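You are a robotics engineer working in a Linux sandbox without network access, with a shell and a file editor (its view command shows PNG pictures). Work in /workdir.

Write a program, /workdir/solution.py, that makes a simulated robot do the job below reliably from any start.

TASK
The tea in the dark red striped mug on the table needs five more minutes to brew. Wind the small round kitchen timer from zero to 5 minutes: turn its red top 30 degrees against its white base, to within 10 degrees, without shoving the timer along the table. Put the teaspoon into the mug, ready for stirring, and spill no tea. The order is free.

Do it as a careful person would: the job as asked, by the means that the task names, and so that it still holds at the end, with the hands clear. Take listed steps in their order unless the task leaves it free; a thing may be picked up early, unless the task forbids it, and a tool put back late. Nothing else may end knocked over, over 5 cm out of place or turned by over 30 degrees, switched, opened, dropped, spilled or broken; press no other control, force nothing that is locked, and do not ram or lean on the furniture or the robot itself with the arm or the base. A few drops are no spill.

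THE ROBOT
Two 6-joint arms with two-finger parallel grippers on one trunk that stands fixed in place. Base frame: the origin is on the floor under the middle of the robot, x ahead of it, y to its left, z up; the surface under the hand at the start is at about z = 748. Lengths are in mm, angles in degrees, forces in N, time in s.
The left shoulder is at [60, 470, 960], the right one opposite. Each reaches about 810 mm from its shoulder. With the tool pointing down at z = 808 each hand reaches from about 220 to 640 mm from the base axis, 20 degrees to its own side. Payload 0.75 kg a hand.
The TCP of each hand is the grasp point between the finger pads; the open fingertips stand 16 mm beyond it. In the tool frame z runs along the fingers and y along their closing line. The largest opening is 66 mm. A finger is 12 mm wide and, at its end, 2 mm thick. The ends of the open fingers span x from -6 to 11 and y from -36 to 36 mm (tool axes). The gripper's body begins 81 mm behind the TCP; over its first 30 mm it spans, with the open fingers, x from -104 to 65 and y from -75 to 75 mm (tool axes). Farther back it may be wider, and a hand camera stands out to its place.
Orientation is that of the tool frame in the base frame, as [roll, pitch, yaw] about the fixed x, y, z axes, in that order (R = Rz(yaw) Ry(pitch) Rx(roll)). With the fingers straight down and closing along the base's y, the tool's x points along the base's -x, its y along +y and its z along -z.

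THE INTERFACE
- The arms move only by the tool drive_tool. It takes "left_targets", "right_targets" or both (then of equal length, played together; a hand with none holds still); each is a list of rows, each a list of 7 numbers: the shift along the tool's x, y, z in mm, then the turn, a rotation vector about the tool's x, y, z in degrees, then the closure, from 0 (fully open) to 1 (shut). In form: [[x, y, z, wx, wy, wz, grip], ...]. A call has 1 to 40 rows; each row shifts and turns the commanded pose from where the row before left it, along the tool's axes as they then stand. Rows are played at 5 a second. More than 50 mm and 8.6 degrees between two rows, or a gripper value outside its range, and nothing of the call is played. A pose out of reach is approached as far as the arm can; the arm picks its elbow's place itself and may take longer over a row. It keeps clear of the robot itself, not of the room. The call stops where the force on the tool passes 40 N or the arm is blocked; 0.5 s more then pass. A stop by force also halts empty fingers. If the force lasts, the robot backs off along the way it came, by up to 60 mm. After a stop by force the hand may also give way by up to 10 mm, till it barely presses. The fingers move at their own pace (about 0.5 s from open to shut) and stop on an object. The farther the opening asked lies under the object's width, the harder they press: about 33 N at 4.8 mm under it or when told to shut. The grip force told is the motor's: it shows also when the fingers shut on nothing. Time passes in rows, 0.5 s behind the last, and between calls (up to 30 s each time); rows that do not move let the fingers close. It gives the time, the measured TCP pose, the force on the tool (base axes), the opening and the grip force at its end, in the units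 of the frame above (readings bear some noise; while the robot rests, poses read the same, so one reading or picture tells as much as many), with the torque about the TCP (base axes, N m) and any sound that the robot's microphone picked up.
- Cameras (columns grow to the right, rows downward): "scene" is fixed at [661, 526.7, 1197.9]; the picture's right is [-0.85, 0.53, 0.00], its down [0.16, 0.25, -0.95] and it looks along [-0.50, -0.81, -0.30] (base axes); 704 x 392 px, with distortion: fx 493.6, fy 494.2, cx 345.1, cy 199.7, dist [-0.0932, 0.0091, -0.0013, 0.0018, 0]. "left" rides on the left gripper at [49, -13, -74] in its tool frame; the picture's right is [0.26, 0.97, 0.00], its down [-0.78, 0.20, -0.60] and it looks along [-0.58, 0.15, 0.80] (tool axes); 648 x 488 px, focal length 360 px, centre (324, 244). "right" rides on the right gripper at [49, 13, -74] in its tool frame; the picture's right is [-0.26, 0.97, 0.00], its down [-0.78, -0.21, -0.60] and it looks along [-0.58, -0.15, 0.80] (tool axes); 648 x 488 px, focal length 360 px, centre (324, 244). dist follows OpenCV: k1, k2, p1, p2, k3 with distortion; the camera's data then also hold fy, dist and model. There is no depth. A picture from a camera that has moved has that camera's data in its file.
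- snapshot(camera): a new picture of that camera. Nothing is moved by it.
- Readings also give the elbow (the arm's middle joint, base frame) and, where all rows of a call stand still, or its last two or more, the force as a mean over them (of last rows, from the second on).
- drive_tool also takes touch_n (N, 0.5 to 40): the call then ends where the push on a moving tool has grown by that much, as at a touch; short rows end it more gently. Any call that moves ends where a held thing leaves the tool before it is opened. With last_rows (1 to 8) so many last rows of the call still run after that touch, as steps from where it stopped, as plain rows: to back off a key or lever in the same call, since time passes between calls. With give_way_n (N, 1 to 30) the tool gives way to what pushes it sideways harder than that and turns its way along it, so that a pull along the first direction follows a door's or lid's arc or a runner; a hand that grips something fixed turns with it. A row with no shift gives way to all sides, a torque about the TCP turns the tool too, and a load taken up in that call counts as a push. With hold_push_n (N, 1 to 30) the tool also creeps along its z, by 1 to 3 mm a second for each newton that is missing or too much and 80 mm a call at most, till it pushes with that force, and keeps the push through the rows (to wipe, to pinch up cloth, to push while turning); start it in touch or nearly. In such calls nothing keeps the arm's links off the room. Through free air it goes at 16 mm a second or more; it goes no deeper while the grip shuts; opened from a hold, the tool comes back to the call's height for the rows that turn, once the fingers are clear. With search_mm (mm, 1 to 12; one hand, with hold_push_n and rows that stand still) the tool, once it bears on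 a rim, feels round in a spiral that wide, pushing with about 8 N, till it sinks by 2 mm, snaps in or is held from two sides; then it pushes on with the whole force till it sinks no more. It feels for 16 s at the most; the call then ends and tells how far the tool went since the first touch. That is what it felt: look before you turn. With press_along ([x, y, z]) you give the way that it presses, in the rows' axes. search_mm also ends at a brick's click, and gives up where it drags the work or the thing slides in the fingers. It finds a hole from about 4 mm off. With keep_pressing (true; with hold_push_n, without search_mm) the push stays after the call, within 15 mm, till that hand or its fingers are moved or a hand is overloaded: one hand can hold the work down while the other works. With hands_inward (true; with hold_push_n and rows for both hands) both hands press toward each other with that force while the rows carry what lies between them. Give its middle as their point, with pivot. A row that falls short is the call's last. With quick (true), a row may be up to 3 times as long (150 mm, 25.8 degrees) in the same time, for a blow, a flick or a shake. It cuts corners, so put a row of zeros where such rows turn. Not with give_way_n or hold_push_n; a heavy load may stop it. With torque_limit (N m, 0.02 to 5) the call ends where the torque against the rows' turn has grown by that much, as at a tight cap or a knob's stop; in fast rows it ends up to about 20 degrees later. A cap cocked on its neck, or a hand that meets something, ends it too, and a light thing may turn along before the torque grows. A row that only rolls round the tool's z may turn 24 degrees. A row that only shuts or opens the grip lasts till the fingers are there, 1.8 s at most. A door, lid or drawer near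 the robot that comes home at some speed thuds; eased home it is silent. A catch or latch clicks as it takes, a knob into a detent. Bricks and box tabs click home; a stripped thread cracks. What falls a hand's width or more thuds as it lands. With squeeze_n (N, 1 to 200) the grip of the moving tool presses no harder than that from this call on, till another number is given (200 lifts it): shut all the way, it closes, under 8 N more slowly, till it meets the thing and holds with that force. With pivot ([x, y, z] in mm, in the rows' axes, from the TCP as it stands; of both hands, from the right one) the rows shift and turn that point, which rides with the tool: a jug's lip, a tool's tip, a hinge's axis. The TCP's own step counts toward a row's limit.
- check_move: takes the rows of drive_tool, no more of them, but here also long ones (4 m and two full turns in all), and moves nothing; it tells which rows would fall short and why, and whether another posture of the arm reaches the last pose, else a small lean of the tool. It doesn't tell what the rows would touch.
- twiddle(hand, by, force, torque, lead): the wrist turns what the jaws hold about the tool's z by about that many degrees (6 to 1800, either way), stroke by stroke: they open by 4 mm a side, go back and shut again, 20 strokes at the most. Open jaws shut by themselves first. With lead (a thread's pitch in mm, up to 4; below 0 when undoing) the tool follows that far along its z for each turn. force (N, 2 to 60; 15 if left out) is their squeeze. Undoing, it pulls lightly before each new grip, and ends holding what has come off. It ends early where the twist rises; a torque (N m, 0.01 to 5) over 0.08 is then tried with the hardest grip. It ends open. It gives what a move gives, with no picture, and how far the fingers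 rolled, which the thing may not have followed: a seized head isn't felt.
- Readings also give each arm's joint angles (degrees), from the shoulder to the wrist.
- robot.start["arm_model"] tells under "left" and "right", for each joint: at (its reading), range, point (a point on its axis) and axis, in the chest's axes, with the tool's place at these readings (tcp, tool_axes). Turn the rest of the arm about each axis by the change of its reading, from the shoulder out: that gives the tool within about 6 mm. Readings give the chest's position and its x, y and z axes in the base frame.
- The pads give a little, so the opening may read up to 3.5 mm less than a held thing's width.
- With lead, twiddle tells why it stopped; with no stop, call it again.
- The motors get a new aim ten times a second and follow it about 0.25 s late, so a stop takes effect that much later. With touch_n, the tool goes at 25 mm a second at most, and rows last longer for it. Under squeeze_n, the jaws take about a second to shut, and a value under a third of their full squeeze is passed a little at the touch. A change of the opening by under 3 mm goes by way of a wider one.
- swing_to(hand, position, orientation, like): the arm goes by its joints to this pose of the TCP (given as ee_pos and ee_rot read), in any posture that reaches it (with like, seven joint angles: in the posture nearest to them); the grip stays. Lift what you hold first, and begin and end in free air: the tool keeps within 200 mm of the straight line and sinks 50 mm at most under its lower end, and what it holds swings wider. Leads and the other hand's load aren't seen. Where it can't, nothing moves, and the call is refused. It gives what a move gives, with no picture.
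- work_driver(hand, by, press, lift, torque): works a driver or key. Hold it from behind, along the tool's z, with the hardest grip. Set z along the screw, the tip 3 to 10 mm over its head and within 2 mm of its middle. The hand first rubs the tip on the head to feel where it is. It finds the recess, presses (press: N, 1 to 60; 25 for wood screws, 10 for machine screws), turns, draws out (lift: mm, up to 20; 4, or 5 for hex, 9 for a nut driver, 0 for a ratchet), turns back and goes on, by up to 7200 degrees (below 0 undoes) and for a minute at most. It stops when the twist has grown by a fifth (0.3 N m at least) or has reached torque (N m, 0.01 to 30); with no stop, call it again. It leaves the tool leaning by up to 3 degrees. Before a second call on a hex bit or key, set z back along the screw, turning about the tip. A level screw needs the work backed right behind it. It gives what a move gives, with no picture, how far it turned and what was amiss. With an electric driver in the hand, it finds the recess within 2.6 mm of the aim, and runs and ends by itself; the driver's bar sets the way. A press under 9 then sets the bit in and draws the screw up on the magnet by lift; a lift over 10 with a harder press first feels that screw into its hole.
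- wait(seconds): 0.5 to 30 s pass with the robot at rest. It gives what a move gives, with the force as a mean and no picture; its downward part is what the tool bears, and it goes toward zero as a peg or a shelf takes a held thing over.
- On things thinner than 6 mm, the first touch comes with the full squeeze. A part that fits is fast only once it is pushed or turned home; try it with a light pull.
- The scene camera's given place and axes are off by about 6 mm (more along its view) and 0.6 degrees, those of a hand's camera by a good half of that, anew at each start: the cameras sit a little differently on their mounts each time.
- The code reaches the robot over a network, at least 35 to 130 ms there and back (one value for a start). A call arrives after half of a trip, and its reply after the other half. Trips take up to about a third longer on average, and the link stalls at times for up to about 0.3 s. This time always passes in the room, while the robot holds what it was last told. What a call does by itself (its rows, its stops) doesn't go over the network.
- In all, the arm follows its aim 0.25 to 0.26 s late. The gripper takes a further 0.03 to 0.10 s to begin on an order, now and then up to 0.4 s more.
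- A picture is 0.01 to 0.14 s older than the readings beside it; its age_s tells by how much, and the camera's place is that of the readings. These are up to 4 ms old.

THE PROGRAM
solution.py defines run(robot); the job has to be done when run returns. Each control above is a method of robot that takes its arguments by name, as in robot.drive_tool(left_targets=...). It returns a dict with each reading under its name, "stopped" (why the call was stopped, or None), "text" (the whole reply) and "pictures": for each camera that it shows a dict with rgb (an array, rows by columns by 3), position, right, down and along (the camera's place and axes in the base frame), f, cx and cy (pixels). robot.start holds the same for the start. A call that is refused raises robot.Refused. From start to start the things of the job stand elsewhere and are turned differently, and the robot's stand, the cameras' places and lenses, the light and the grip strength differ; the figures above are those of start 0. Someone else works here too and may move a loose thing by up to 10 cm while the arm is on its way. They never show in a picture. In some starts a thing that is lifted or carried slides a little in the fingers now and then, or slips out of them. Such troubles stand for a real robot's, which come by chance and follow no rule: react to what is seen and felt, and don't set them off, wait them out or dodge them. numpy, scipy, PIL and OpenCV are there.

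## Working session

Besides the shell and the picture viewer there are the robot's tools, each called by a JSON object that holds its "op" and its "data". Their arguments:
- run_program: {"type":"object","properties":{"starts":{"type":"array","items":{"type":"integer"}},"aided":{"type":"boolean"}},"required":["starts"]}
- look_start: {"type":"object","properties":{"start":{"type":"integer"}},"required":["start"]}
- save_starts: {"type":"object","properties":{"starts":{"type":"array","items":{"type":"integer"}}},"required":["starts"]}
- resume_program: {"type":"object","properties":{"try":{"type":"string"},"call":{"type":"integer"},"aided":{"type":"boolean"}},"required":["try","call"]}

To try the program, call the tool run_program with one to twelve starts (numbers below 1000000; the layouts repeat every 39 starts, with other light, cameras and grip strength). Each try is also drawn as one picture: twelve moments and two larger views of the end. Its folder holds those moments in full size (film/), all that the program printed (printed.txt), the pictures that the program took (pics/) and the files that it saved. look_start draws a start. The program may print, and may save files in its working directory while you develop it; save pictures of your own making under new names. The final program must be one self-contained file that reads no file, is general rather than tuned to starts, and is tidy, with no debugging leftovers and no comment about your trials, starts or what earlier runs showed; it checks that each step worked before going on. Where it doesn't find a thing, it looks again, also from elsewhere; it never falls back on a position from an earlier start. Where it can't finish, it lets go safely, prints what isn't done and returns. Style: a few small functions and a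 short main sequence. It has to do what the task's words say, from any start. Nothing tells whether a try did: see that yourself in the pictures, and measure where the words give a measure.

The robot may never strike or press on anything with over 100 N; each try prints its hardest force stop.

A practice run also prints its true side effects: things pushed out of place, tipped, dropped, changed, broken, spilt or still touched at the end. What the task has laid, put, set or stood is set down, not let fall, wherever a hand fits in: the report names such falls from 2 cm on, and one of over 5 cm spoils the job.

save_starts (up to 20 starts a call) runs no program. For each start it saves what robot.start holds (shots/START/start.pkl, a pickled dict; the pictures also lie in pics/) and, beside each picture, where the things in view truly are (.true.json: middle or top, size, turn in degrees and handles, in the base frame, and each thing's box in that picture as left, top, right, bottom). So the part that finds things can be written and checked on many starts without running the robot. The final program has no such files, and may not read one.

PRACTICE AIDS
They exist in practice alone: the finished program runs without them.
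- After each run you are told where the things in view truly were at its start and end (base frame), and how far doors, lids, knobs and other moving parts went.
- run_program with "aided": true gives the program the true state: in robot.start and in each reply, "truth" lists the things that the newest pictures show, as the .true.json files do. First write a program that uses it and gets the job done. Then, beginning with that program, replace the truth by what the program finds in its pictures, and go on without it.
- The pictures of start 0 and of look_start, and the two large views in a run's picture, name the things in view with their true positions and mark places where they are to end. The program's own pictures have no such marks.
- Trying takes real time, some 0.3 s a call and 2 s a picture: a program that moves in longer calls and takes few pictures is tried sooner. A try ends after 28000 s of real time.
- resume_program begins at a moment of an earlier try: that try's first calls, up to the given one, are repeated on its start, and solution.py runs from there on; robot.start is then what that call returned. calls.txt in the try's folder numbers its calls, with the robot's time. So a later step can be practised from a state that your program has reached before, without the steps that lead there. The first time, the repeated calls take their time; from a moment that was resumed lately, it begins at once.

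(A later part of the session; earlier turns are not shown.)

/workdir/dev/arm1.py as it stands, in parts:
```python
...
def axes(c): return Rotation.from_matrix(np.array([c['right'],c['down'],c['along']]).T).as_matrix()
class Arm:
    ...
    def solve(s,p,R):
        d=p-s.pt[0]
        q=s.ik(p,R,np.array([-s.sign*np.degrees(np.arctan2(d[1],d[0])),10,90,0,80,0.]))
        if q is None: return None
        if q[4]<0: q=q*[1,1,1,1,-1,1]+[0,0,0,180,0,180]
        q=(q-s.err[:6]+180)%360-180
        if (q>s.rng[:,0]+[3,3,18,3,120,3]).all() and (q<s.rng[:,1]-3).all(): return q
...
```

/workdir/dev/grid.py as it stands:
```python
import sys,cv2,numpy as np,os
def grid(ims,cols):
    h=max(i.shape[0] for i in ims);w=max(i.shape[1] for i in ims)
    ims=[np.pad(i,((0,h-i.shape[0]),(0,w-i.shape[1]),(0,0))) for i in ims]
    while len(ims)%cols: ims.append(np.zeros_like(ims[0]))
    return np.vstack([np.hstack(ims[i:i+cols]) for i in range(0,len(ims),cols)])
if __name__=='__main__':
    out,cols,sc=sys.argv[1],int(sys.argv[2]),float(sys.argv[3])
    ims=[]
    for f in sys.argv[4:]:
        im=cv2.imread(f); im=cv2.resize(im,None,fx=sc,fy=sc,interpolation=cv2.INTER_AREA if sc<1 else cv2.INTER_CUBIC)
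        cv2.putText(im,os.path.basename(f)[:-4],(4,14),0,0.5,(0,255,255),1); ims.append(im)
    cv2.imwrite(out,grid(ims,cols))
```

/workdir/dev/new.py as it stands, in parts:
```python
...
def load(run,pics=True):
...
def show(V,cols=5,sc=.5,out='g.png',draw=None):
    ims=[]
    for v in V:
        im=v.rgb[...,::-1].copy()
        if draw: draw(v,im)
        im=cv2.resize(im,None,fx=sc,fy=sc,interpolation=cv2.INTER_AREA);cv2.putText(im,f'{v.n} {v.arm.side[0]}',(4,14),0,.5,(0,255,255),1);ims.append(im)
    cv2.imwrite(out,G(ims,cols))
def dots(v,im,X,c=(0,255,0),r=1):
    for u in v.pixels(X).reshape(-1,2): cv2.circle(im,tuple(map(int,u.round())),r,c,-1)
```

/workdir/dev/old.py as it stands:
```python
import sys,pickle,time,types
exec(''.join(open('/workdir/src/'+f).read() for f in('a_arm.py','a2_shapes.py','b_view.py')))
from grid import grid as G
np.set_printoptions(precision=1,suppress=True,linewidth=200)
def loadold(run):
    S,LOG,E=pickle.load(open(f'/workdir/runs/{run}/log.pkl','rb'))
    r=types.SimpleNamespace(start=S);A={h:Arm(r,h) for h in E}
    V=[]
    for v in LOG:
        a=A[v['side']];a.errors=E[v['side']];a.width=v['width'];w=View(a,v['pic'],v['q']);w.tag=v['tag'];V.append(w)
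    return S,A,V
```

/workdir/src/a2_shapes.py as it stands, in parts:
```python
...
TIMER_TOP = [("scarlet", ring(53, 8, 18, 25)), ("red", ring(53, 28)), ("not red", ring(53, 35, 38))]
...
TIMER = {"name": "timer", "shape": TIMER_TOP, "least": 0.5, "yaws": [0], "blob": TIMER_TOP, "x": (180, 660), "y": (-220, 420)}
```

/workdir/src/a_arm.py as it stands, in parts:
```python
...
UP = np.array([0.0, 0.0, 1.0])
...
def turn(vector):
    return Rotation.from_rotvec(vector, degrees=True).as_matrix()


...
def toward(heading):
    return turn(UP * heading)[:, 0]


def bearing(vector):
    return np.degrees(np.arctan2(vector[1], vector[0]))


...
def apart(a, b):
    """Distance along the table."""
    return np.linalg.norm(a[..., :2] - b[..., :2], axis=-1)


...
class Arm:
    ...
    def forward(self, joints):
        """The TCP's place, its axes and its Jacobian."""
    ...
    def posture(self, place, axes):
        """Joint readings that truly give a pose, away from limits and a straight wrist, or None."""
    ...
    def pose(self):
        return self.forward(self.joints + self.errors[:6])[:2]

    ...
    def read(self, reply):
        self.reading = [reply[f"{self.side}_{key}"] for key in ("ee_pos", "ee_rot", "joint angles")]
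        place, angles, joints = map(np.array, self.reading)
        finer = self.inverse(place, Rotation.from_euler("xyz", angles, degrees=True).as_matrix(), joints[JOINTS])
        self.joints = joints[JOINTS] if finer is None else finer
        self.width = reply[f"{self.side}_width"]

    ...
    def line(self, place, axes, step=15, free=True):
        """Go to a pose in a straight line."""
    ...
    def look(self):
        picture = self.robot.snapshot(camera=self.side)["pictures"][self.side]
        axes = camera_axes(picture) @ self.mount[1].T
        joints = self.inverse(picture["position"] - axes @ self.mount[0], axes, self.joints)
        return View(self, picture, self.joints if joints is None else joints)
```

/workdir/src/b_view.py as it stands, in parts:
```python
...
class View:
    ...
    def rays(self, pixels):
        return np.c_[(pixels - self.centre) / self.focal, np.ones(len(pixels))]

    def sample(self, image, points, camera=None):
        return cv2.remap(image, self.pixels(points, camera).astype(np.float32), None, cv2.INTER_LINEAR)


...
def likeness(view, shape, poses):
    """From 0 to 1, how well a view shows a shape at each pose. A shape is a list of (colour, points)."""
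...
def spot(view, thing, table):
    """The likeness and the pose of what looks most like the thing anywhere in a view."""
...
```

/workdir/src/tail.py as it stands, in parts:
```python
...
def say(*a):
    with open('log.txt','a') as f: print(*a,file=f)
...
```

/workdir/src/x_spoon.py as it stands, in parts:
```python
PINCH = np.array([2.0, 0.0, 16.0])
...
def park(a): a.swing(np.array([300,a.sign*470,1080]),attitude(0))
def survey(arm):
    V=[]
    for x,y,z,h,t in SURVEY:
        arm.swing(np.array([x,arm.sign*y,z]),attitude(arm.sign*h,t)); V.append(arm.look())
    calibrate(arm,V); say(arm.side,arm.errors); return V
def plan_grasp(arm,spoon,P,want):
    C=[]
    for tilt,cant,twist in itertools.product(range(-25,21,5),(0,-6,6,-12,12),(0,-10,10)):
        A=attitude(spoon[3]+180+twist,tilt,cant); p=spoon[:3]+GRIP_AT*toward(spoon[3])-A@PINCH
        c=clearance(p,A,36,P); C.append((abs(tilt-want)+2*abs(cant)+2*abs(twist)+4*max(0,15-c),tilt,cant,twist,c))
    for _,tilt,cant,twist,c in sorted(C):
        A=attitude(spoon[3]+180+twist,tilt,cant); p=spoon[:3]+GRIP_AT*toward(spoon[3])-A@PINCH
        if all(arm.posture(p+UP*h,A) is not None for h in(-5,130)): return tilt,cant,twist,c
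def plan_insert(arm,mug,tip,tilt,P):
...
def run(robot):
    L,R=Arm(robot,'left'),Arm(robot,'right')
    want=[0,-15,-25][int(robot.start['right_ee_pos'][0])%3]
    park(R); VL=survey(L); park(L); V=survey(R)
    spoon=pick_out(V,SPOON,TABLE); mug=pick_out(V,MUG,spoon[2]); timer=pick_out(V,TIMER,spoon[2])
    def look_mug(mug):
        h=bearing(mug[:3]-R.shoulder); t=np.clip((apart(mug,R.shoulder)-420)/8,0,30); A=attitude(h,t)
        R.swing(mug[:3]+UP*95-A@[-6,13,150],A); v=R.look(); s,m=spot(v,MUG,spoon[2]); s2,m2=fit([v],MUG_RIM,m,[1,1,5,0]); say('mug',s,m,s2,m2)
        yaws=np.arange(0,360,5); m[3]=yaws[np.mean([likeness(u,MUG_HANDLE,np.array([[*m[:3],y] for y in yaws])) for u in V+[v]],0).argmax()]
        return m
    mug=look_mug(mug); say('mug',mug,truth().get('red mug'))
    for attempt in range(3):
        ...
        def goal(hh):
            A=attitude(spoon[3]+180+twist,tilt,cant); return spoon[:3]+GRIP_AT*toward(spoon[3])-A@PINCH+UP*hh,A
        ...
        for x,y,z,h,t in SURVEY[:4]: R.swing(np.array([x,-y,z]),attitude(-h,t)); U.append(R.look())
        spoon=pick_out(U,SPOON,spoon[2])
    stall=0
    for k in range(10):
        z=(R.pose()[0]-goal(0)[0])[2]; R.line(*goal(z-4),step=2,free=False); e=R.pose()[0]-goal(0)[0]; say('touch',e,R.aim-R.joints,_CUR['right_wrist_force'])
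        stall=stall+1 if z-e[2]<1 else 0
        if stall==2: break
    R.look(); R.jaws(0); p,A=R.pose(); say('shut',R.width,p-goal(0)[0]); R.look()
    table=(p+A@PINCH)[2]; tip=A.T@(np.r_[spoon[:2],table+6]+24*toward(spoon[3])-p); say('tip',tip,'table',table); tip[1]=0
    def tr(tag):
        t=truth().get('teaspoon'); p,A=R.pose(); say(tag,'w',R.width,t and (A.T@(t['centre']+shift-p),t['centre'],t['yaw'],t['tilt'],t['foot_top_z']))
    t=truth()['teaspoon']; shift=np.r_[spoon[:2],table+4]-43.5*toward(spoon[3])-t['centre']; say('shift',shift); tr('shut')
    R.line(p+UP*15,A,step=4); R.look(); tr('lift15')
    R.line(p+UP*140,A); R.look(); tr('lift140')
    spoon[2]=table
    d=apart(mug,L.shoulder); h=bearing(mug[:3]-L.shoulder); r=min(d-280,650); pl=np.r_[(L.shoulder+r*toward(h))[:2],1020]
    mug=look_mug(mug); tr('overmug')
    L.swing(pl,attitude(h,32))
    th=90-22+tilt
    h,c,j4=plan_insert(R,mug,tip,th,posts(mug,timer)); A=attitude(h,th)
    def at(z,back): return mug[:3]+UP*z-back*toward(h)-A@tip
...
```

```bash
cd /workdir/dev && cat > tq.py <<'EOF'
from new import *
np.set_printoptions(precision=2,formatter={'float':lambda x:f'{x:6.2f}'})
S,A,V,TR=load(sys.argv[1],False);a=A[sys.argv[2]];lo,hi=int(sys.argv[3]),int(sys.argv[4]);q0=a.joints
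for n,k,tag,r in TR:
    if k=='snapshot':continue
    a.read(r);p,R,J=a.forward(a.joints);F=np.array(r[a.side+'_wrist_force']);T=np.array(r[a.side+'_torque'])
    Jl=np.degrees(J[:3])/1000
    t3=np.linalg.solve(np.linalg.pinv(Jl.T)[:,:3],F)
    if lo<=n<=hi: print(n,f'z{a.pose()[0][2]:7.1f}','dq',(a.joints-q0).clip(-9,9)[[0,1,2,4]],'t3',t3,'F',turn([0,0,-bearing(p-a.shoulder)])@F,'T',turn([0,0,-bearing(p-a.shoulder)])@T)
    q0=a.joints
EOF
python3 tq.py 010_start39 right 22 62;  python3 tq.py 010_start41 right 52 75
```

```text
23 z 1029.7 dq [  9.00   9.00  -9.00   5.71] t3 [  0.80  -0.09   8.56] F [-19.98   2.43  -8.10] T [ -0.15  -0.48  -0.03]
25 z 1007.5 dq [ -3.66   3.49  -3.93  -9.00] t3 [  0.43  -1.52   3.84] F [-10.17   0.76  -0.20] T [  0.05   0.42   0.05]
27 z 1008.7 dq [ -9.00  -9.00   9.00  -7.22] t3 [ -0.07   1.49  -9.56] F [ 21.82  -0.50   4.10] T [ -0.03   0.46   0.13]
29 z 1008.8 dq [  9.00  -9.00   9.00  -9.00] t3 [  0.93   1.21  -7.50] F [ 16.62   2.13   3.00] T [  0.04   0.44  -0.19]
31 z 1014.1 dq [ -9.00  -9.00   9.00   9.00] t3 [  0.15   1.85  -5.34] F [ 12.43   0.18   1.90] T [ -0.10  -0.45  -0.03]
33 z 1015.7 dq [  9.00   9.00  -9.00   9.00] t3 [ -0.91  -0.00   8.32] F [-17.44  -2.20  -6.90] T [  0.11  -0.43   0.03]
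35 z 1006.4 dq [ -4.78   9.00  -9.00   9.00] t3 [  0.36  -0.27   8.78] F [-20.79   0.74  -6.80] T [ -0.13  -0.46   0.02]
37 z  995.0 dq [  4.34  -9.00   9.00  -9.00] t3 [ -0.09   1.86  -7.73] F [ 18.21   0.00   2.00] T [  0.03   0.42  -0.07]
39 z  890.0 dq [  9.00   9.00  -9.00  -7.96] t3 [ -0.53  -0.16   7.80] F [-16.98  -1.01  -0.60] T [ -0.09   0.44   0.01]
41 z  857.7 dq [ -1.04   9.00  -9.00   9.00] t3 [  0.72   1.08  14.53] F [-30.42   1.01  -2.70] T [  0.14  -0.48  -0.03]
43 z  814.3 dq [  0.01   2.81   2.97  -5.14] t3 [  0.21  -3.02  -3.79] F [  5.11   0.39   5.00] T [  0.07   0.42  -0.02]
45 z  792.5 dq [  0.02   1.68   0.97  -2.81] t3 [  0.38  -2.44  -2.92] F [  3.84   0.65   3.90] T [ -0.13   0.44  -0.02]
47 z  787.4 dq [ -0.04  -0.04   1.08  -1.07] t3 [  0.24  -2.48  -5.33] F [  9.13   0.42   3.30] T [ -0.06   0.39  -0.04]
48 z  782.5 dq [  0.01   0.93  -0.88  -1.26] t3 [ -0.18  -0.61  10.98] F [-24.91  -0.32   4.20] T [  0.06   0.43  -0.08]
50 z  770.2 dq [ -0.04   0.85   0.77  -0.68] t3 [ -0.01  -1.88   0.32] F [ -2.66  -0.00   3.70] T [ -0.08   0.29   0.05]
52 z  766.5 dq [  0.01   0.23   0.29  -0.65] t3 [  0.42  -2.83  -2.72] F [  3.03   0.72   4.50] T [ -0.06   0.46  -0.03]
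53 z  765.9 dq [  0.01   0.18  -0.24  -0.62] t3 [ -0.09   0.09  11.56] F [-25.52  -0.18   3.90] T [  0.10   0.21   0.00]
54 z  765.9 dq [ -0.02  -0.07   0.13  -0.09] t3 [ -0.53  -2.21  -2.39] F [  2.96  -0.81   3.40] T [ -0.09   0.04   0.02]
56 z  765.7 dq [  0.01   0.09  -0.14   0.16] t3 [ -0.57  -0.91   4.11] F [-10.05  -0.90   3.20] T [  0.14  -0.46   0.02]
58 z  771.3 dq [ -0.00  -0.48  -0.18   1.53] t3 [  0.22   4.26  -0.44] F [  5.41   0.30  -8.30] T [ -0.02  -0.44   0.03]
60 z  901.4 dq [  0.06  -6.83  -9.00   9.00] t3 [  0.17   5.17   1.55] F [  2.19   0.20  -8.80] T [  0.09  -0.42   0.06]
62 z  987.7 dq [ -8.78  -9.00   9.00  -9.00] t3 [  0.96   1.47  -8.29] F [ 18.73   2.14   2.80] T [ -0.02   0.39  -0.06]
53 z 1007.6 dq [ -9.00  -9.00   9.00  -7.62] t3 [ -0.64   0.79  -9.51] F [ 20.63  -1.43   5.20] T [ -0.07   0.43   0.09]
55 z  892.9 dq [ -8.74  -9.00   9.00  -9.00] t3 [ -0.90   0.47  -5.54] F [ 12.54  -1.70  -1.40] T [  0.13   0.37   0.21]
57 z  861.4 dq [  0.08   5.08   2.26  -5.83] t3 [ -1.02  -2.15  -3.77] F [  3.28  -2.65   7.00] T [  0.21   0.37   0.23]
59 z  820.3 dq [  0.22   7.63   2.12  -7.09] t3 [ -0.77  -2.12  -2.96] F [  2.83  -1.88   6.20] T [  0.28   0.26   0.24]
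61 z  795.1 dq [ -0.02   5.31   0.48  -3.57] t3 [ -0.43  -2.12  -2.83] F [  3.58  -0.93   5.40] T [  0.29   0.24   0.26]
63 z  794.5 dq [ -0.01   0.15   0.03   0.01] t3 [  0.09  -2.28  -2.87] F [  3.97   0.37   5.70] T [  0.22   0.17   0.16]
64 z  779.8 dq [ -0.04   3.34   0.18  -1.56] t3 [ -0.32  -2.16  -2.45] F [  3.05  -0.83   5.50] T [  0.34   0.12   0.20]
66 z  770.3 dq [ -0.06   1.94  -0.02  -0.71] t3 [  0.90  -0.40   3.58] F [ -9.18   1.17   6.50] T [  0.36   0.15   0.20]
68 z  767.4 dq [  0.09   1.03  -0.43  -0.51] t3 [  1.35   0.33   4.58] F [-10.57   2.32   5.00] T [  0.07   0.00   0.01]
69 z  763.3 dq [ -0.02   0.80   0.25  -0.11] t3 [  0.06  -1.55  -1.84] F [  2.94   0.08   3.30] T [  0.07  -0.01   0.03]
70 z  761.3 dq [ -0.12   0.49   0.12   0.01] t3 [  0.31  -3.72   0.30] F [ -5.30  -0.55  15.40] T [  0.04   0.27   0.19]
71 z  761.4 dq [ -0.06   0.08  -0.13   0.09] t3 [ -0.18  -4.71   6.10] F [-22.47  -3.41  29.00] T [  0.19   0.65   0.51]
72 z  761.4 dq [  0.07  -0.02  -0.04  -0.04] t3 [ -0.79  -4.19   6.13] F [-22.41  -4.76  27.30] T [  0.58   0.65   0.56]
74 z  761.5 dq [  0.26   0.16   0.01   0.85] t3 [ -0.84  -2.08  -5.92] F [ 12.35  -1.46  -0.70] T [  0.64  -0.00   0.07]
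```

```bash
cd /workdir/src && python3 - <<'EOF'
x=open('x_spoon.py').read()
old=x[x.index("    stall=0"):x.index("    table=(p+A@PINCH)")]
new='''    dn=(R.pose()[1].T@-UP).tolist()
    def raw(rows,**k):
        R.read(robot.drive_tool(right_targets=rows,**k)); R.aim=None; say('raw',R.pose()[0]-goal(0)[0],R.width,_CUR['right_wrist_force'])
    raw([[0]*6+[R.grip]]*10,hold_push_n=2,press_along=dn); R.look()
    R.grip=1.; raw([[0]*6+[1]]*4,hold_push_n=2,press_along=dn)
    p,A=R.pose(); R.look()
'''
x=x.replace(old,new).replace("R.line(p+UP*15,A,step=4); R.look(); tr('lift15')","raw([[*(-6*np.array(dn)).tolist(),0,0,0,1]]*7); R.look(); tr('lift15')")
x=x.replace("if all(arm.posture(p+UP*h,A) is not None for h in(-5,130))","if all((q:=arm.posture(p+UP*h,A)) is not None and q[4]>25 for h in(-5,130))")
x=x.replace("park(R); VL=survey(L); park(L); V=survey(R)","park(R); VL=survey(L); park(L); V=survey(R); say('want',want)")
open('x_spoon.py','w').write(x)
EOF
cat a_arm.py a2_shapes.py b_view.py x_spoon.py tail.py > ../solution.py
```

```text
(no output)
```

{"op": "run_program", "data": {"starts": [39,41,42,43], "aided": true}}

```text
start 39: the program ran to its end; ended at 118 s after 83 calls; force stops 0; side effects: none; picture: runs/011_start39/film.png
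truly, at the start (base frame, mm): dial middle [319.0, 13.0, 796.0], turned to 0.0 degrees (shut 0.0, open 355.0); teaspoon middle [487.0, -168.0, 752.0], turned -154.0 degrees; red mug middle [428.0, -288.0, 796.0], turned -15.0 degrees; kitchen timer middle [319.0, 13.0, 765.0], turned 115.0 degrees; lid middle [350.0, 263.0, 941.0], turned -90.0 degrees; orange juice bottle middle [350.0, 263.0, 847.0], turned -90.0 degrees
truly, at the end (base frame, mm): dial middle [319.0, 13.0, 796.0], turned to 0.0 degrees (shut 0.0, open 355.0); teaspoon middle [419.0, -265.0, 815.0], turned -123.0 degrees; red mug middle [428.0, -288.0, 796.0], turned -14.0 degrees; lid middle [350.0, 263.0, 941.0], turned -90.0 degrees; orange juice bottle middle [350.0, 263.0, 847.0], turned -90.0 degrees; satsuma middle [722.0, -340.0, 783.0], turned -8.0 degrees; kitchen scale tare button middle [694.0, -175.0, 767.0], slid to -0.0 (shut 0.0, open 2.0); kitchen timer middle [319.0, 13.0, 765.0], turned 115.0 degrees; fruit bowl middle [770.0, -340.0, 772.0], turned 90.0 degrees; apple middle [794.0, -302.0, 788.0], turned 33.0 degrees; apple middle [788.0, -378.0, 788.0], turned 86.0 degrees
truly, parts that move: dial turns from 0 (shut) to 355 (open) degrees: 0 at the start, 0 to 0 on the way, 0 at the end; bread bin lid turns from 0 (shut) to 78 (open) degrees: -0 at the start, -0 to -0 on the way, -0 at the end; kitchen scale tare button slides from 0 (shut) to 2 (open) mm: -0 at the start, -0 to -0 on the way, -0 at the end

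start 41: the program ran to its end; ended at 126 s after 83 calls; force stops 0; side effects: none; picture: runs/011_start41/film.png
truly, at the start (base frame, mm): dial middle [456.0, -23.0, 796.0], turned to 0.0 degrees (shut 0.0, open 355.0); teaspoon middle [352.0, -337.0, 752.0], turned 75.0 degrees; red mug middle [493.0, -196.0, 796.0], turned -85.0 degrees; kitchen timer middle [456.0, -23.0, 765.0], turned 138.0 degrees; lid middle [300.0, 284.0, 941.0], turned -90.0 degrees; orange juice bottle middle [300.0, 284.0, 847.0], turned -90.0 degrees; satsuma middle [672.0, -340.0, 783.0], turned -8.0 degrees; bread bin lid middle [635.0, 200.0, 864.0], turned to -0.0 degrees (shut 0.0, open 78.0); kitchen scale tare button middle [644.0, -175.0, 767.0], slid to -0.0 (shut 0.0, open 2.0)
truly, at the end (base frame, mm): dial middle [456.0, -23.0, 796.0], turned to 0.0 degrees (shut 0.0, open 355.0); teaspoon middle [342.0, -341.0, 752.0], turned 75.0 degrees; red mug middle [493.0, -196.0, 796.0], turned -85.0 degrees; lid middle [300.0, 284.0, 941.0], turned -90.0 degrees; kitchen scale tare button middle [644.0, -175.0, 767.0], slid to -0.0 (shut 0.0, open 2.0); kitchen timer middle [456.0, -23.0, 765.0], turned 138.0 degrees; orange juice bottle middle [300.0, 284.0, 847.0], turned -90.0 degrees; satsuma middle [672.0, -340.0, 783.0], turned -8.0 degrees; apple middle [744.0, -302.0, 788.0], turned 33.0 degrees; kitchen scale middle [730.0, -120.0, 757.0], turned -90.0 degrees; fruit bowl middle [720.0, -340.0, 772.0], turned 90.0 degrees; apple middle [738.0, -378.0, 788.0], turned 86.0 degrees
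truly, parts that move: dial turns from 0 (shut) to 355 (open) degrees: 0 at the start, 0 to 0 on the way, 0 at the end; bread bin lid turns from 0 (shut) to 78 (open) degrees: -0 at the start, -0 to -0 on the way, -0 at the end; kitchen scale tare button slides from 0 (shut) to 2 (open) mm: -0 at the start, -0 to -0 on the way, -0 at the end

start 42: the program ran to its end; ended at 92 s after 61 calls; force stops 0; side effects: none; picture: runs/011_start42/film.png
truly, at the start (base frame, mm): dial middle [556.0, 70.0, 796.0], turned to 0.0 degrees (shut 0.0, open 355.0); teaspoon middle [329.0, -145.0, 752.0], turned -8.0 degrees; red mug middle [534.0, -261.0, 796.0], turned 77.0 degrees; lid middle [350.0, 303.0, 941.0], turned -90.0 degrees; orange juice bottle middle [350.0, 303.0, 847.0], turned -90.0 degrees; kitchen timer middle [556.0, 70.0, 765.0], turned -103.0 degrees
truly, at the end (base frame, mm): dial middle [556.0, 70.0, 796.0], turned to 0.0 degrees (shut 0.0, open 355.0); teaspoon middle [417.0, -115.0, 753.0], turned -165.0 degrees; red mug middle [534.0, -261.0, 796.0], turned 77.0 degrees; lid middle [350.0, 303.0, 941.0], turned -90.0 degrees; orange juice bottle middle [350.0, 303.0, 847.0], turned -90.0 degrees; kitchen scale tare button middle [694.0, -125.0, 767.0], slid to -0.0 (shut 0.0, open 2.0); kitchen timer middle [556.0, 70.0, 765.0], turned -103.0 degrees; satsuma middle [722.0, -290.0, 783.0], turned -8.0 degrees; fruit bowl middle [770.0, -290.0, 772.0], turned 90.0 degrees; apple middle [794.0, -252.0, 788.0], turned 33.0 degrees; apple middle [788.0, -328.0, 788.0], turned 86.0 degrees; kitchen scale middle [780.0, -70.0, 757.0], turned -90.0 degrees
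truly, parts that move: dial turns from 0 (shut) to 355 (open) degrees: 0 at the start, 0 to 0 on the way, 0 at the end; bread bin lid turns from 0 (shut) to 78 (open) degrees: -0 at the start, -0 to -0 on the way, -0 at the end; kitchen scale tare button slides from 0 (shut) to 2 (open) mm: -0 at the start, -0 to -0 on the way, -0 at the end
^^^^^^^^^^^^^^^^^^^^^^^^^^^^^^^^^^^^^^^^^
  File "solution.py", line 157, in follow
    self.command(aims + aims[-1:])
    ~~~~~~~~~~~~^^^^^^^^^^^^^^^^^^
  File "solution.py", line 147, in command
    raise Trouble(f"a move was cut short: {cut_short}")
<run_path>.Trouble: a move was cut short: stopped in row 16 (right hand): the held thing left the tool; the commanded pose is now the measured one

start 43: the program ran to its end; ended at 169 s after 110 calls; force stops 0; side effects: none; picture: runs/011_start43/film.png
truly, at the start (base frame, mm): dial middle [420.0, 114.0, 796.0], turned to 0.0 degrees (shut 0.0, open 355.0); teaspoon middle [433.0, -174.0, 752.0], turned -100.0 degrees; red mug middle [587.0, -173.0, 796.0], turned -74.0 degrees; kitchen timer middle [420.0, 114.0, 765.0], turned -31.0 degrees; lid middle [318.0, 480.0, 941.0], turned -90.0 degrees; orange juice bottle middle [318.0, 480.0, 847.0], turned -90.0 degrees
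truly, at the end (base frame, mm): dial middle [420.0, 114.0, 796.0], turned to 0.0 degrees (shut 0.0, open 355.0); teaspoon middle [433.0, -174.0, 752.0], turned -100.0 degrees; red mug middle [587.0, -173.0, 796.0], turned -74.0 degrees; lid middle [318.0, 480.0, 941.0], turned -90.0 degrees; orange juice bottle middle [318.0, 480.0, 847.0], turned -90.0 degrees
truly, parts that move: dial turns from 0 (shut) to 355 (open) degrees: 0 at the start, 0 to 0 on the way, 0 at the end; bread bin lid turns from 0 (shut) to 78 (open) degrees: -0 at the start, -0 to -0 on the way, -0 at the end; kitchen scale tare button slides from 0 (shut) to 2 (open) mm: -0 at the start, -0 to -0 on the way, -0 at the end
                                ~~~~~~~~^^^^^
  File "solution.py", line 425, in look_mug
    R.swing(mug[:3]+UP*95-A@[-6,13,150],A); v=R.look(); s,m=spot(v,MUG,spoon[2]); s2,m2=fit([v],MUG_RIM,m,[1,1,5,0]); say('mug',s,m,s2,m2)
    ~~~~~~~^^^^^^^^^^^^^^^^^^^^^^^^^^^^^^^
  File "solution.py", line 167, in swing
    raise Trouble("a pose is out of reach")
<run_path>.Trouble: a pose is out of reach
```

```bash
cd /workdir/runs && for d in 011_*; do echo == $d; grep -v -e '^down [1236][05]' -e pick_out -e "^mug \[" -e ^left $d/log.txt | cut -c1-150; done
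```

```text
== 011_start39
right [ 0.   0.1 -0.3  4.3 -2.  -1.7 -0.1  0.4  0.1 -2.1 -0.7  1.9]
want -15
mug 0.23794965 [ 415.  -271.3  746.6   -3. ] 0.6667533 [ 413.3 -274.1  759.3   -3. ]
 plan_grasp r [ 447.9 -175.3  746.6  207.3] A -15 -> (0,0,0,62.40) #38 v16 t58.4
hover 0.6199621 [ 448.3 -174.9  746.6  207.2]
down 12 0.8737594 [ 449.8 -174.4  746.6  207. ] [0.  0.  0.7]
raw [-0.2 -0.2  0.9] 36.2 [3.7, 3.6, 11.8]
raw [ 0.5 -0.5  0.9] 8.4 [5.0, 2.7, 7.5]
tip [110.3  -0.1   8.7] table 747.4709626582587
shift [ 0.  13.  -0.5]
shut w 8.4 (array([42.9,  0.3, 11.5]), [487.0, -168.0, 752.0], -154.0, 0, [748.0, 756.0])
raw [-8.1 -5.   9.9] 8.3 [5.4, 2.7, -9.6]
lift15 w 8.3 (array([42.8,  0.4, 12. ]), [478.0, -173.0, 763.0], -155.0, 2, [757.0, 769.0])
lift140 w 8.3 (array([43.2,  0.4, 12.6]), [486.0, -169.0, 880.0], -155.0, 1, [875.0, 885.0])
mug 0.26065522 [ 413.6 -269.3  747.5    2.2] 0.37445295 [ 412.5 -272.6  757.1    2.2]
overmug w 8.3 (array([44.5,  4.3, 13.1]), [374.0, -314.0, 981.0], -152.0, 1, [975.0, 987.0])
 plan_insert r [ 413.6 -269.3  747.5  345. ] [110.3   0.    8.7] 68 A -> (60,4.20,45.42) #63 v27 t88.2
above w 8.3 (array([42.6,  3. , 12.6]), [426.0, -258.0, 983.0], -120.0, 69, [919.0, 1048.0])
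pre w 8.3 (array([42.1,  3.5, 13.3]), [425.0, -254.0, 929.0], -120.0, 69, [864.0, 994.0])
[-1.1  0.9  4.5] {'name': 'red mug', 'centre': [428.0, -288.0, 796.0], 'size': [115.0, 78.0, 95.0], 'yaw': -15.0, 'tilt': 0, 'foot_top_z': [748.0, 843
in w 8.2 (array([38.9,  4.4, 14. ]), [416.0, -269.0, 823.0], -122.0, 70, [759.0, 888.0])
[-0.5 -0.7 -0.2]
open w 29.9 (array([44.3,  3.1, 21.3]), [419.0, -265.0, 815.0], -123.0, 65, [751.0, 879.0])
mug 0.23555258 [ 418.3 -275.   747.5    2.6] 0.6068613 [ 413.3 -274.2  759.7    2.6]
end w 66.1 (array([-21.3,  24.8, 177. ]), [419.0, -265.0, 815.0], -123.0, 65, [751.0, 879.0])
== 011_start41
right [ 0.   0.6 -0.3  2.5  2.7 -2.2 -0.4  0.6 -0.3 -0.  -3.1  0.5]
want -25
mug 0.4577437 [ 479.  -172.9  747.     2.8] 0.55511594 [ 476.3 -174.6  753.5    2.8]
 plan_grasp r [ 351.4 -288.2  747.    75.6] A -25 -> (-25,-6,0,89.35) #38 v16 t60.9
hover 0.53549665 [ 350.4 -287.9  747.    75.7]
down 12 0.626102 [ 350.6 -292.3  747.    74.6] [0.9 0.9 0.7]
raw [0.1 1.  5.7] 36.1 [1.1, -0.2, 5.7]
raw [-1.   0.8  3.7] 8.0 [-4.1, 0.7, 5.1]
tip [101.8   1.   56.2] table 750.7812165405346
shift [-9.3  5.9  1.8]
shut w 8.0 (array([39.9,  1. , 29.3]), [349.0, -336.0, 753.0], 74.0, 6, [747.0, 758.0])
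raw [-6.3  0.2 37.5] 0.1 [4.3, -0.3, -9.8]
lift15 w 0.1 (array([21.7,  5.3, 58.2]), [342.0, -341.0, 752.0], 75.0, 0, [748.0, 756.0])
   !! 58 swing_to stopped (right hand): the held thing left the tool; the commanded pose is now the measured one {'stopped (right hand)': 'the held th
lift140 w 0.1 (array([-29.2,   6.6, 158.5]), [342.0, -341.0, 752.0], 75.0, 0, [748.0, 756.0])
mug 0.54598176 [ 477.3 -174.4  750.8   -0.5] 0.6285142 [ 474.7 -176.2  756.5   -0.5]
overmug w 0.1 (array([222.4, -33. , 194.3]), [342.0, -341.0, 752.0], 75.0, 0, [748.0, 756.0])
 plan_insert r [ 477.3 -174.4  750.8  270. ] [101.8   0.   56.2] 43 A -> (80,5.69,39.02) #63 v27 t99.0
above w 0.1 (array([347.9, 116.1,  57.2]), [342.0, -341.0, 752.0], 75.0, 0, [748.0, 756.0])
pre w 0.1 (array([312.1, 118.8,  15.3]), [342.0, -341.0, 752.0], 75.0, 0, [748.0, 756.0])
[ 1.5 -1.   2. ] {'name': 'red mug', 'centre': [493.0, -196.0, 796.0], 'size': [115.0, 78.0, 95.0], 'yaw': -85.0, 'tilt': 0, 'foot_top_z': [748.0, 843
in w 0.1 (array([228.5, 116. , -51. ]), [342.0, -341.0, 752.0], 75.0, 0, [748.0, 756.0])
[1.3 0.  0.3]
open w 30.2 (array([227.2, 114.3, -52.2]), [342.0, -341.0, 752.0], 75.0, 0, [748.0, 756.0])
mug 0.54672885 [ 477.3 -174.6  750.8   -0.5] 0.6004002 [ 474.7 -175.6  755.5   -0.5]
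end w 65.8 (array([219. , -36.5, 196.4]), [342.0, -341.0, 752.0], 75.0, 0, [748.0, 756.0])
== 011_start42
right [-0.  -0.1  0.2  2.9  0.2  1.  -0.   0.3  0.2 -0.8  1.8 -1.2]
want -15
mug 0.28406304 [ 525.6 -267.8  747.5    1.3] 0.52569443 [ 522.3 -268.5  752.8    1.3]
 plan_grasp r [ 365.2 -145.2  747.5  352.6] A -15 -> (-10,0,0,16.23) #38 v16 t60.5
hover 0.30868834 [ 364.1 -146.   747.5  352.6]
down 12 0.7666964 [ 364.8 -148.3  747.5  351.3] [-0.4  0.9  0.5]
raw [-0.4  0.7  2.5] 35.8 [0.1, 1.7, 5.7]
raw [-0.1  1.4  1.2] 8.7 [1.0, 2.9, 8.4]
tip [109.7   1.3  28.4] table 748.6893287936442
shift [-8.1  4.6  0.7]
shut w 8.7 (array([42.9,  1.4, 19. ]), [329.0, -145.0, 752.0], -8.0, 0, [748.0, 756.0])
raw [-6.1 -6.5 24.4] 8.7 [1.2, -0.3, -11.7]
lift15 w 8.7 (array([42.3,  2. , 18.5]), [322.0, -154.0, 775.0], -9.0, 2, [770.0, 779.0])
lift140 w 8.7 (array([43.6,  1.5, 18.8]), [331.0, -145.0, 895.0], -9.0, 1, [890.0, 900.0])
   !! 61 drive_tool stopped in row 16 (right hand): the held thing left the tool; the commanded pose is now the measured one {'stopped in row 16 (righ
Traceback (most recent call last):
  File "solution.py", line 520, in run
    try: _run(_Proxy(robot))
         ~~~~^^^^^^^^^^^^^^^
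  File "solution.py", line 459, in run
    mug=look_mug(mug); tr('overmug')
  File "solution.py", line 425, in look_mug
    R.swing(mug[:3]+UP*95-A@[-6,13,150],A); v=R.look(); s,m=spot(v,MUG,spoon[2]); s2,m2=fit([v],MUG_RIM,m,[1,1,5,0]); say('mug',s,m,s2,m2)
    ~~~~~~~^^^^^^^^^^^^^^^^^^^^^^^^^^^^^^^
  File "solution.py", line 171, in swing
    self.follow(np.linspace(self.joints, goal, int(10 * rows) + 2)[1:])
    ~~~~~~~~~~~^^^^^^^^^^^^^^^^^^^^^^^^^^^^^^^^^^^^^^^^^^^^^^^^^^^^^^^^
  File "solution.py", line 157, in follow
    self.command(aims + aims[-1:])
    ~~~~~~~~~~~~^^^^^^^^^^^^^^^^^^
  File "solution.py", line 147, in command
    raise Trouble(f"a move was cut short: {cut_short}")
<run_path>.Trouble: a move was cut short: stopped in row 16 (right hand): the held thing left the tool; the commanded pose is now the measured one

== 011_start43
right [-0.   0.1  0.1 -7.  -2.2  4.3  0.1 -0.1  0.1  3.6 -0.5  0.4]
want -15
mug 0.28392035 [ 600.8 -175.9  745.5   -2.6] 0.30459437 [ 603.2 -174.1  742.2   -2.6]
 plan_grasp r [ 440.2 -234.7  745.5  258. ] A -15 -> (-15,0,0,30.85) #38 v16 t59.9
hover 0.66034317 [ 440.5 -236.4  745.5  258. ]
 plan_grasp r [ 440.4 -233.9  745.4  258.1] A -15 -> (-15,0,0,31.02) #52 v22 t78.7
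hover 0.6732596 [ 440.5 -236.2  745.4  258. ]
 plan_grasp r [ 440.2 -234.   746.1  258.1] A -15 -> (-15,0,0,31.17) #66 v28 t100.8
hover 0.6705264 [ 440.7 -236.2  746.1  257.9]
raw [-29.8 -73.4 237.4] 65.9 [14.6, 7.5, 2.8]
raw [-30.4 -73.6 233.3] 0.1 [14.9, 8.1, 3.4]
tip [-38.9  -6.7   2.6] table 978.6246268697762
shift [ 16.2 -17.6 230.6]
shut w 0.1 (array([17.2, 28.8, 14.7]), [433.0, -174.0, 752.0], -100.0, 0, [748.0, 756.0])
raw [-29.1 -76.  268. ] 0.1 [0.3, 1.9, -8.6]
lift15 w 0.1 (array([14. , 28.6, 49.1]), [433.0, -174.0, 752.0], -100.0, 0, [748.0, 756.0])
lift140 w 0.1 (array([ -8.1,  29.1, 151.5]), [433.0, -174.0, 752.0], -100.0, 0, [748.0, 756.0])
mug 0.0 [ 223.4 -519.4  978.6    0.4] 0.0 [ 224.1 -520.   983.7    0.4]
overmug w 0.1 (array([ 62.2,  71.3, -39.1]), [433.0, -174.0, 752.0], -100.0, 0, [748.0, 756.0])
 plan_insert r [ 223.4 -519.4  978.6    0. ] [-38.9   0.    2.6] 53 A -> (60,-4.44,95.49) #92 v39 t143.3
above w 0.1 (array([-152.8,  -30.2,  416.2]), [433.0, -174.0, 752.0], -100.0, 0, [748.0, 756.0])
pre w 0.1 (array([-191.3,  -32.7,  385.5]), [433.0, -174.0, 752.0], -100.0, 0, [748.0, 756.0])
[-1.1  0.4  0.7] {'name': 'red mug', 'centre': [587.0, -173.0, 796.0], 'size': [115.0, 78.0, 95.0], 'yaw': -74.0, 'tilt': 0, 'foot_top_z': [748.0, 843
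in w 0.1 (array([-283.1,  -30.5,  338.8]), [433.0, -174.0, 752.0], -100.0, 0, [748.0, 756.0])
[-0.8 -0.2 -0. ]
open w 29.9 (array([-284.4,  -31.5,  338.3]), [433.0, -174.0, 752.0], -100.0, 0, [748.0, 756.0])
Traceback (most recent call last):
  File "solution.py", line 520, in run
    try: _run(_Proxy(robot))
         ~~~~^^^^^^^^^^^^^^^
  File "solution.py", line 469, in run
    p,A=R.pose(); R.line(p-A[:,2]*30+UP*15,A,step=8); R.line(p-A[:,2]*40+UP*90,A); L.look(); R.jaws(66); park(L); look_mug(mug); tr('end')
                                                                                                                  ~~~~~~~~^^^^^
  File "solution.py", line 425, in look_mug
    R.swing(mug[:3]+UP*95-A@[-6,13,150],A); v=R.look(); s,m=spot(v,MUG,spoon[2]); s2,m2=fit([v],MUG_RIM,m,[1,1,5,0]); say('mug',s,m,s2,m2)
    ~~~~~~~^^^^^^^^^^^^^^^^^^^^^^^^^^^^^^^
  File "solution.py", line 167, in swing
    raise Trouble("a pose is out of reach")
<run_path>.Trouble: a pose is out of reach
```

```bash
cd /workdir/dev && python3 -c "
from new import *
S,A,V,TR=load('011_start39',lambda n,v:n>=22);show(V,5,.56)"
```

```text
(no output)
```

View /workdir/dev/g.png

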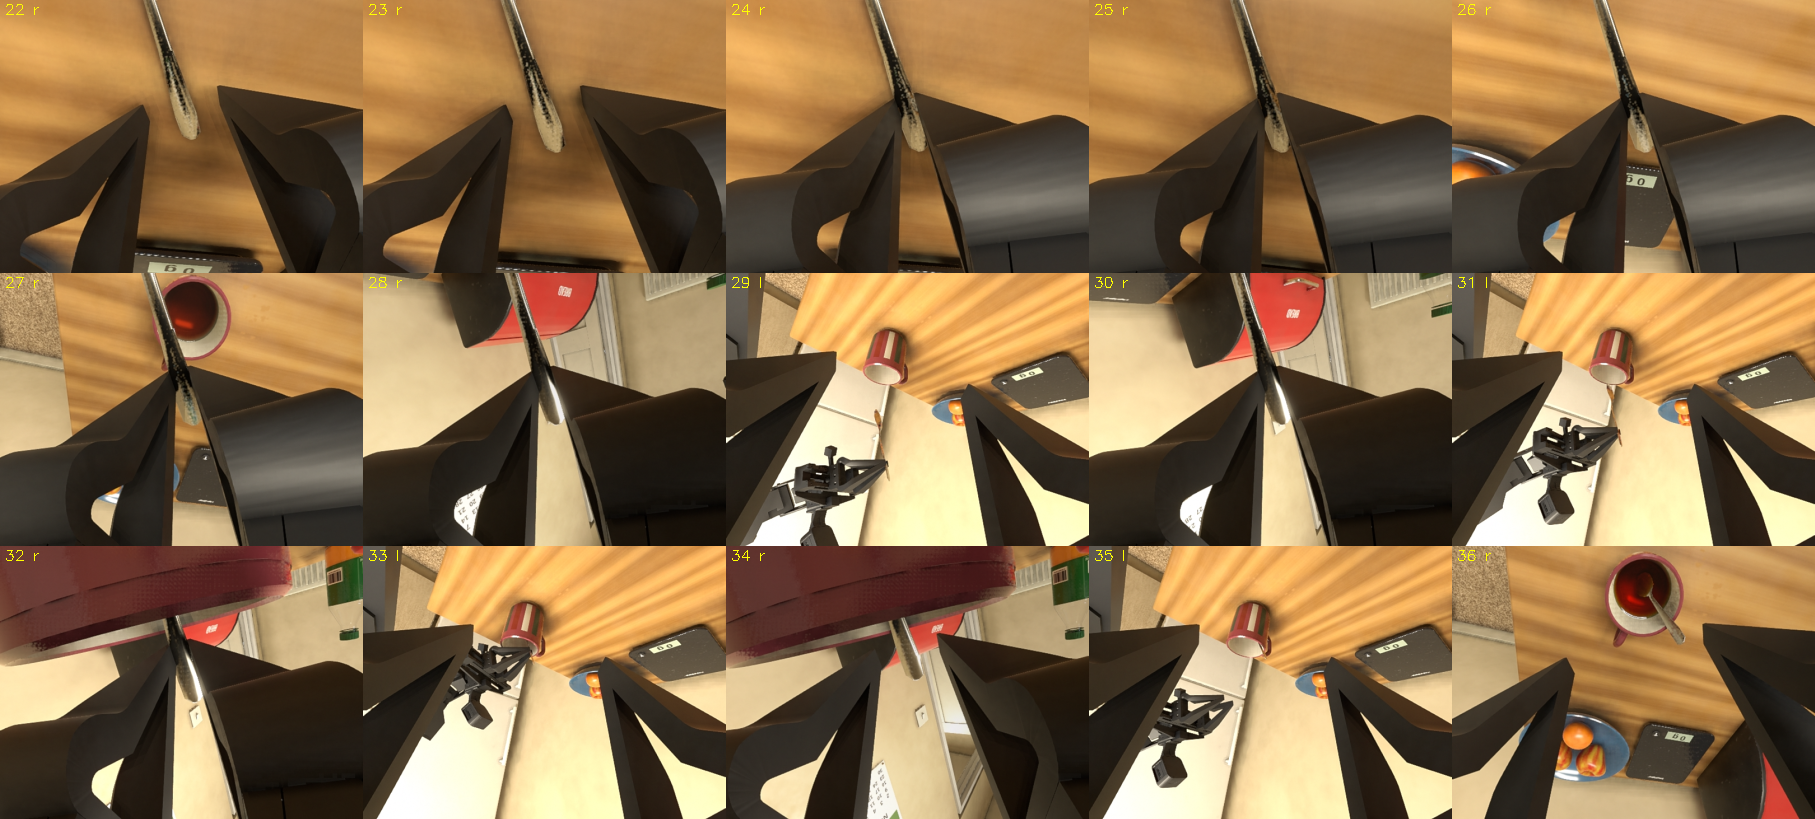

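```bash
cd /workdir/dev
cat > tb.py <<'EOF'
from old import *
DOME=[(30.6,49.5),(28.1,55.8),(23.9,58.1),(19.4,60)]
def outline_fit(view,timer):
    r,g=view.rgb[...,0].astype(float),view.rgb[...,1].astype(float)
    m=cv2.morphologyEx(((r>2*g)&(r>70)).astype(np.uint8),cv2.MORPH_OPEN,np.ones((3,3)))
    e=np.concatenate(cv2.findContours(m,cv2.RETR_LIST,cv2.CHAIN_APPROX_NONE)[0])[:,0]
    d=view.rays(e)@view.axes.T
    def f(x): return np.min([apart(view.place+d*((x[2]+z-view.place[2])/d[:,2:]),x)-r for r,z in DOME],0)
    d=d[abs(f(timer))<5]
    x=least_squares(f,timer[:3],loss='cauchy',f_scale=.4).x
    return np.r_[x,0],(abs(f(x))<.7).sum()
ims=[];pics=[]
for run in ['009_start3','009_start5','009_start8','008_start5']:
    S,A,V=loadold(run)
    for v in V:
        if v.tag in('band','hover','down'):
            s,t=spot(v,TIMER,750);t2,n=outline_fit(v,t);print(run,v.tag,round(s,2),t,t2,n,likeness(v,TIMER_TOP,t2[None]))
        if v.tag=='band':
            a=bearing(v.place-t2[:3])+np.arange(-90,90,.5)
            X=np.array([[t2[:3]+31*toward(x)+UP*z for x in a] for z in np.arange(54,10,-.4)])
            ims.append(v.sample(v.rgb,X)[...,::-1]);pics.append(cv2.resize(v.rgb,(360,271))[...,::-1])
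cv2.imwrite('g.png',np.vstack([G(ims,4),G(pics,4)]))
EOF
python3 tb.py
```

```text
009_start3 band 0.86 [550.1  62.2 750.   -2.6] [547.2  65.6 754.3   0. ] 405 [0.9]
009_start3 hover 0.86 [551.1  63.7 750.    1.8] [547.2  65.  754.2   0. ] 530 [0.8]
009_start3 down 0.82 [551.1  65.  750.   -0.4] [547.1  64.8 754.    0. ] 570 [0.8]
009_start3 down 0.71 [551.   62.8 750.   -4.3] [547.5  64.5 753.1   0. ] 478 [0.8]
009_start3 band 0.84 [551.8  61.2 750.   -1.1] [548.3  64.  754.3   0. ] 371 [0.9]
009_start5 band 0.89 [390.1  86.8 750.   -0.5] [387.4  90.3 754.3   0. ] 369 [1.]
009_start5 hover 0.97 [390.6  88.7 750.    1.5] [387.4  90.  754.7   0. ] 525 [0.9]
009_start5 down 0.97 [391.   89.5 750.    0.3] [387.6  90.1 754.7   0. ] 579 [0.9]
009_start5 down 0.96 [391.6  89.  750.   -2.9] [387.4  90.  754.9   0. ] 639 [0.9]
009_start5 band 0.93 [393.5  84.1 750.   -1.6] [390.4  87.5 754.6   0. ] 358 [1.]
009_start8 band 0.87 [514.5 -19.7 750.    2.8] [514.  -19.3 750.1   0. ] 279 [0.9]
009_start8 hover 0.93 [514.3 -19.5 750.   -1.6] [515.2 -18.7 749.6   0. ] 457 [0.9]
009_start8 down 0.86 [514.3 -20.  750.   -4.3] [515.2 -18.8 749.6   0. ] 423 [0.9]
009_start8 down 0.79 [514.8 -20.6 750.   -3.5] [514.9 -19.3 749.6   0. ] 359 [0.8]
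009_start8 band 0.89 [517.2 -20.5 750.    4.4] [517.  -20.3 749.5   0. ] 297 [0.9]
008_start5 band 0.93 [389.   87.8 750.    1.8] [387.   90.4 752.8   0. ] 373 [1.]
008_start5 hover 0.97 [390.2  89.3 750.    4.7] [387.4  90.3 753.4   0. ] 521 [0.9]
008_start5 down 0.97 [390.4  89.7 750.    1. ] [387.4  90.2 753.3   0. ] 570 [0.9]
008_start5 down 0.96 [390.7  88.7 750.   -2.4] [387.3  90.1 753.1   0. ] 675 [0.9]
008_start5 band 0.96 [389.   87.7 750.   -2.3] [387.1  90.2 752.8   0. ] 366 [1.]
```

View /workdir/dev/g.png

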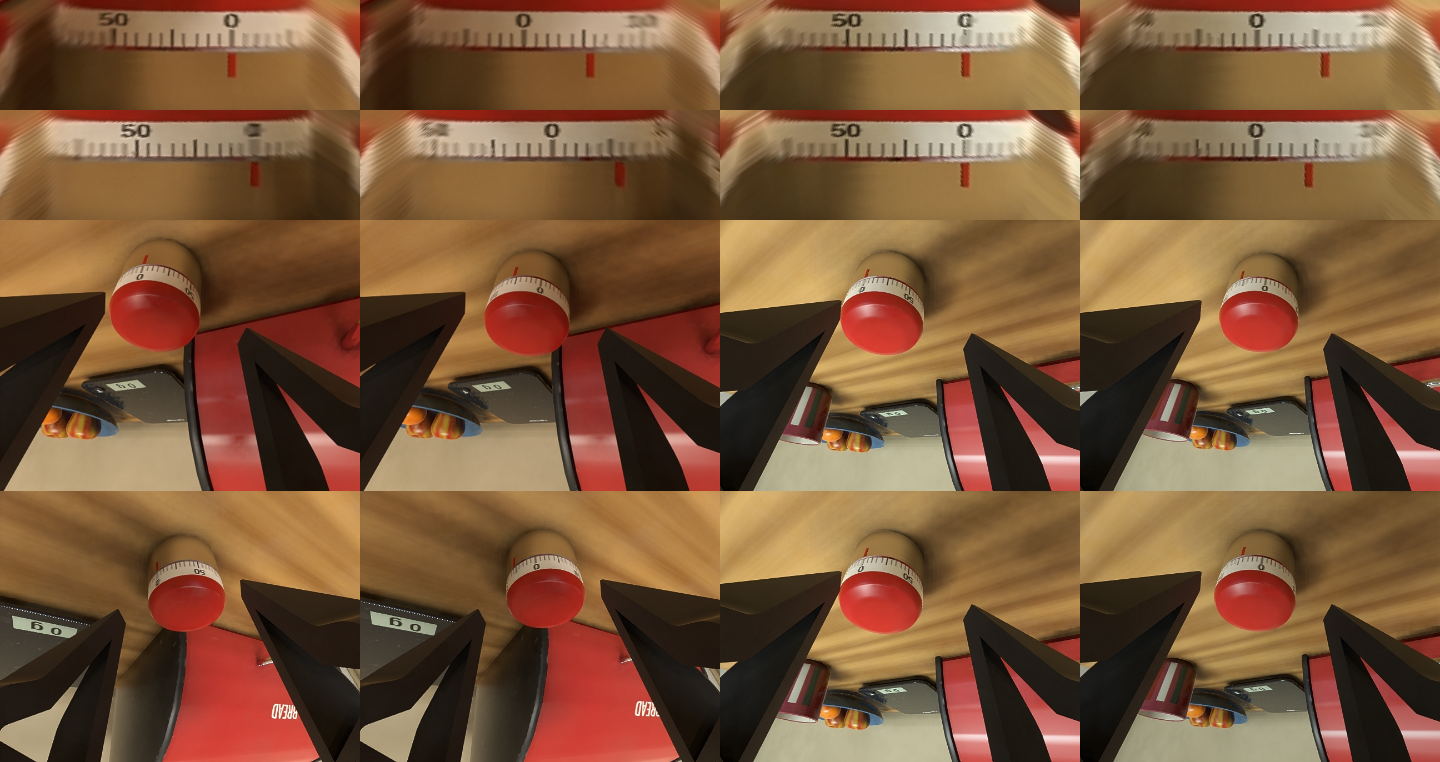

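```bash
cd /workdir && python3 - <<'EOF'
import json,glob,numpy as np
for s in range(20):
    T={}
    for f in glob.glob(f'shots/{s}/pics/*.true.json'):
        for t in json.load(open(f))['things']: T[t['name']]=t
    d=np.array(T['dial']['centre'][:2]);b=np.array(T['lid']['centre'][:2]);L=np.array([60,470]);R=np.array([60,-470])
    S=L if d[1]>0 else R;u=(d-S)/np.linalg.norm(d-S);v=b-d
    bb=T.get('bread bin lid',T.get('bread bin'))
    print(s,d,'D',int(np.linalg.norm(d-L)),int(np.linalg.norm(d-R)),'bottle',b,'along/across',int(v@u),int(v[1]*u[0]-v[0]*u[1]),'bin',bb and (bb['centre'],bb.get('handles') or bb.get('handle')), T.get('bread bin',{}).get('size'))
EOF
```

```text
0 [319.  13.] D 525 548 bottle [350. 263.] along/across -202 150 bin None None
1 [314.  33.] D 505 563 bottle [300. 261.] along/across -204 102 bin ([635.0, 150.0, 864.0], [[544.0, 150.0, 801.0]]) None
2 [456. -23.] D 632 597 bottle [300. 284.] along/across 126 320 bin ([635.0, 200.0, 864.0], [[544.0, 200.0, 801.0]]) None
3 [556.  70.] D 637 733 bottle [350. 303.] along/across -306 52 bin None None
4 [420. 114.] D 506 686 bottle [318. 480.] along/across -329 188 bin None NoneTraceback (most recent call last):
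  File "<stdin>", line 6, in <module>
KeyError: 'lid'
```

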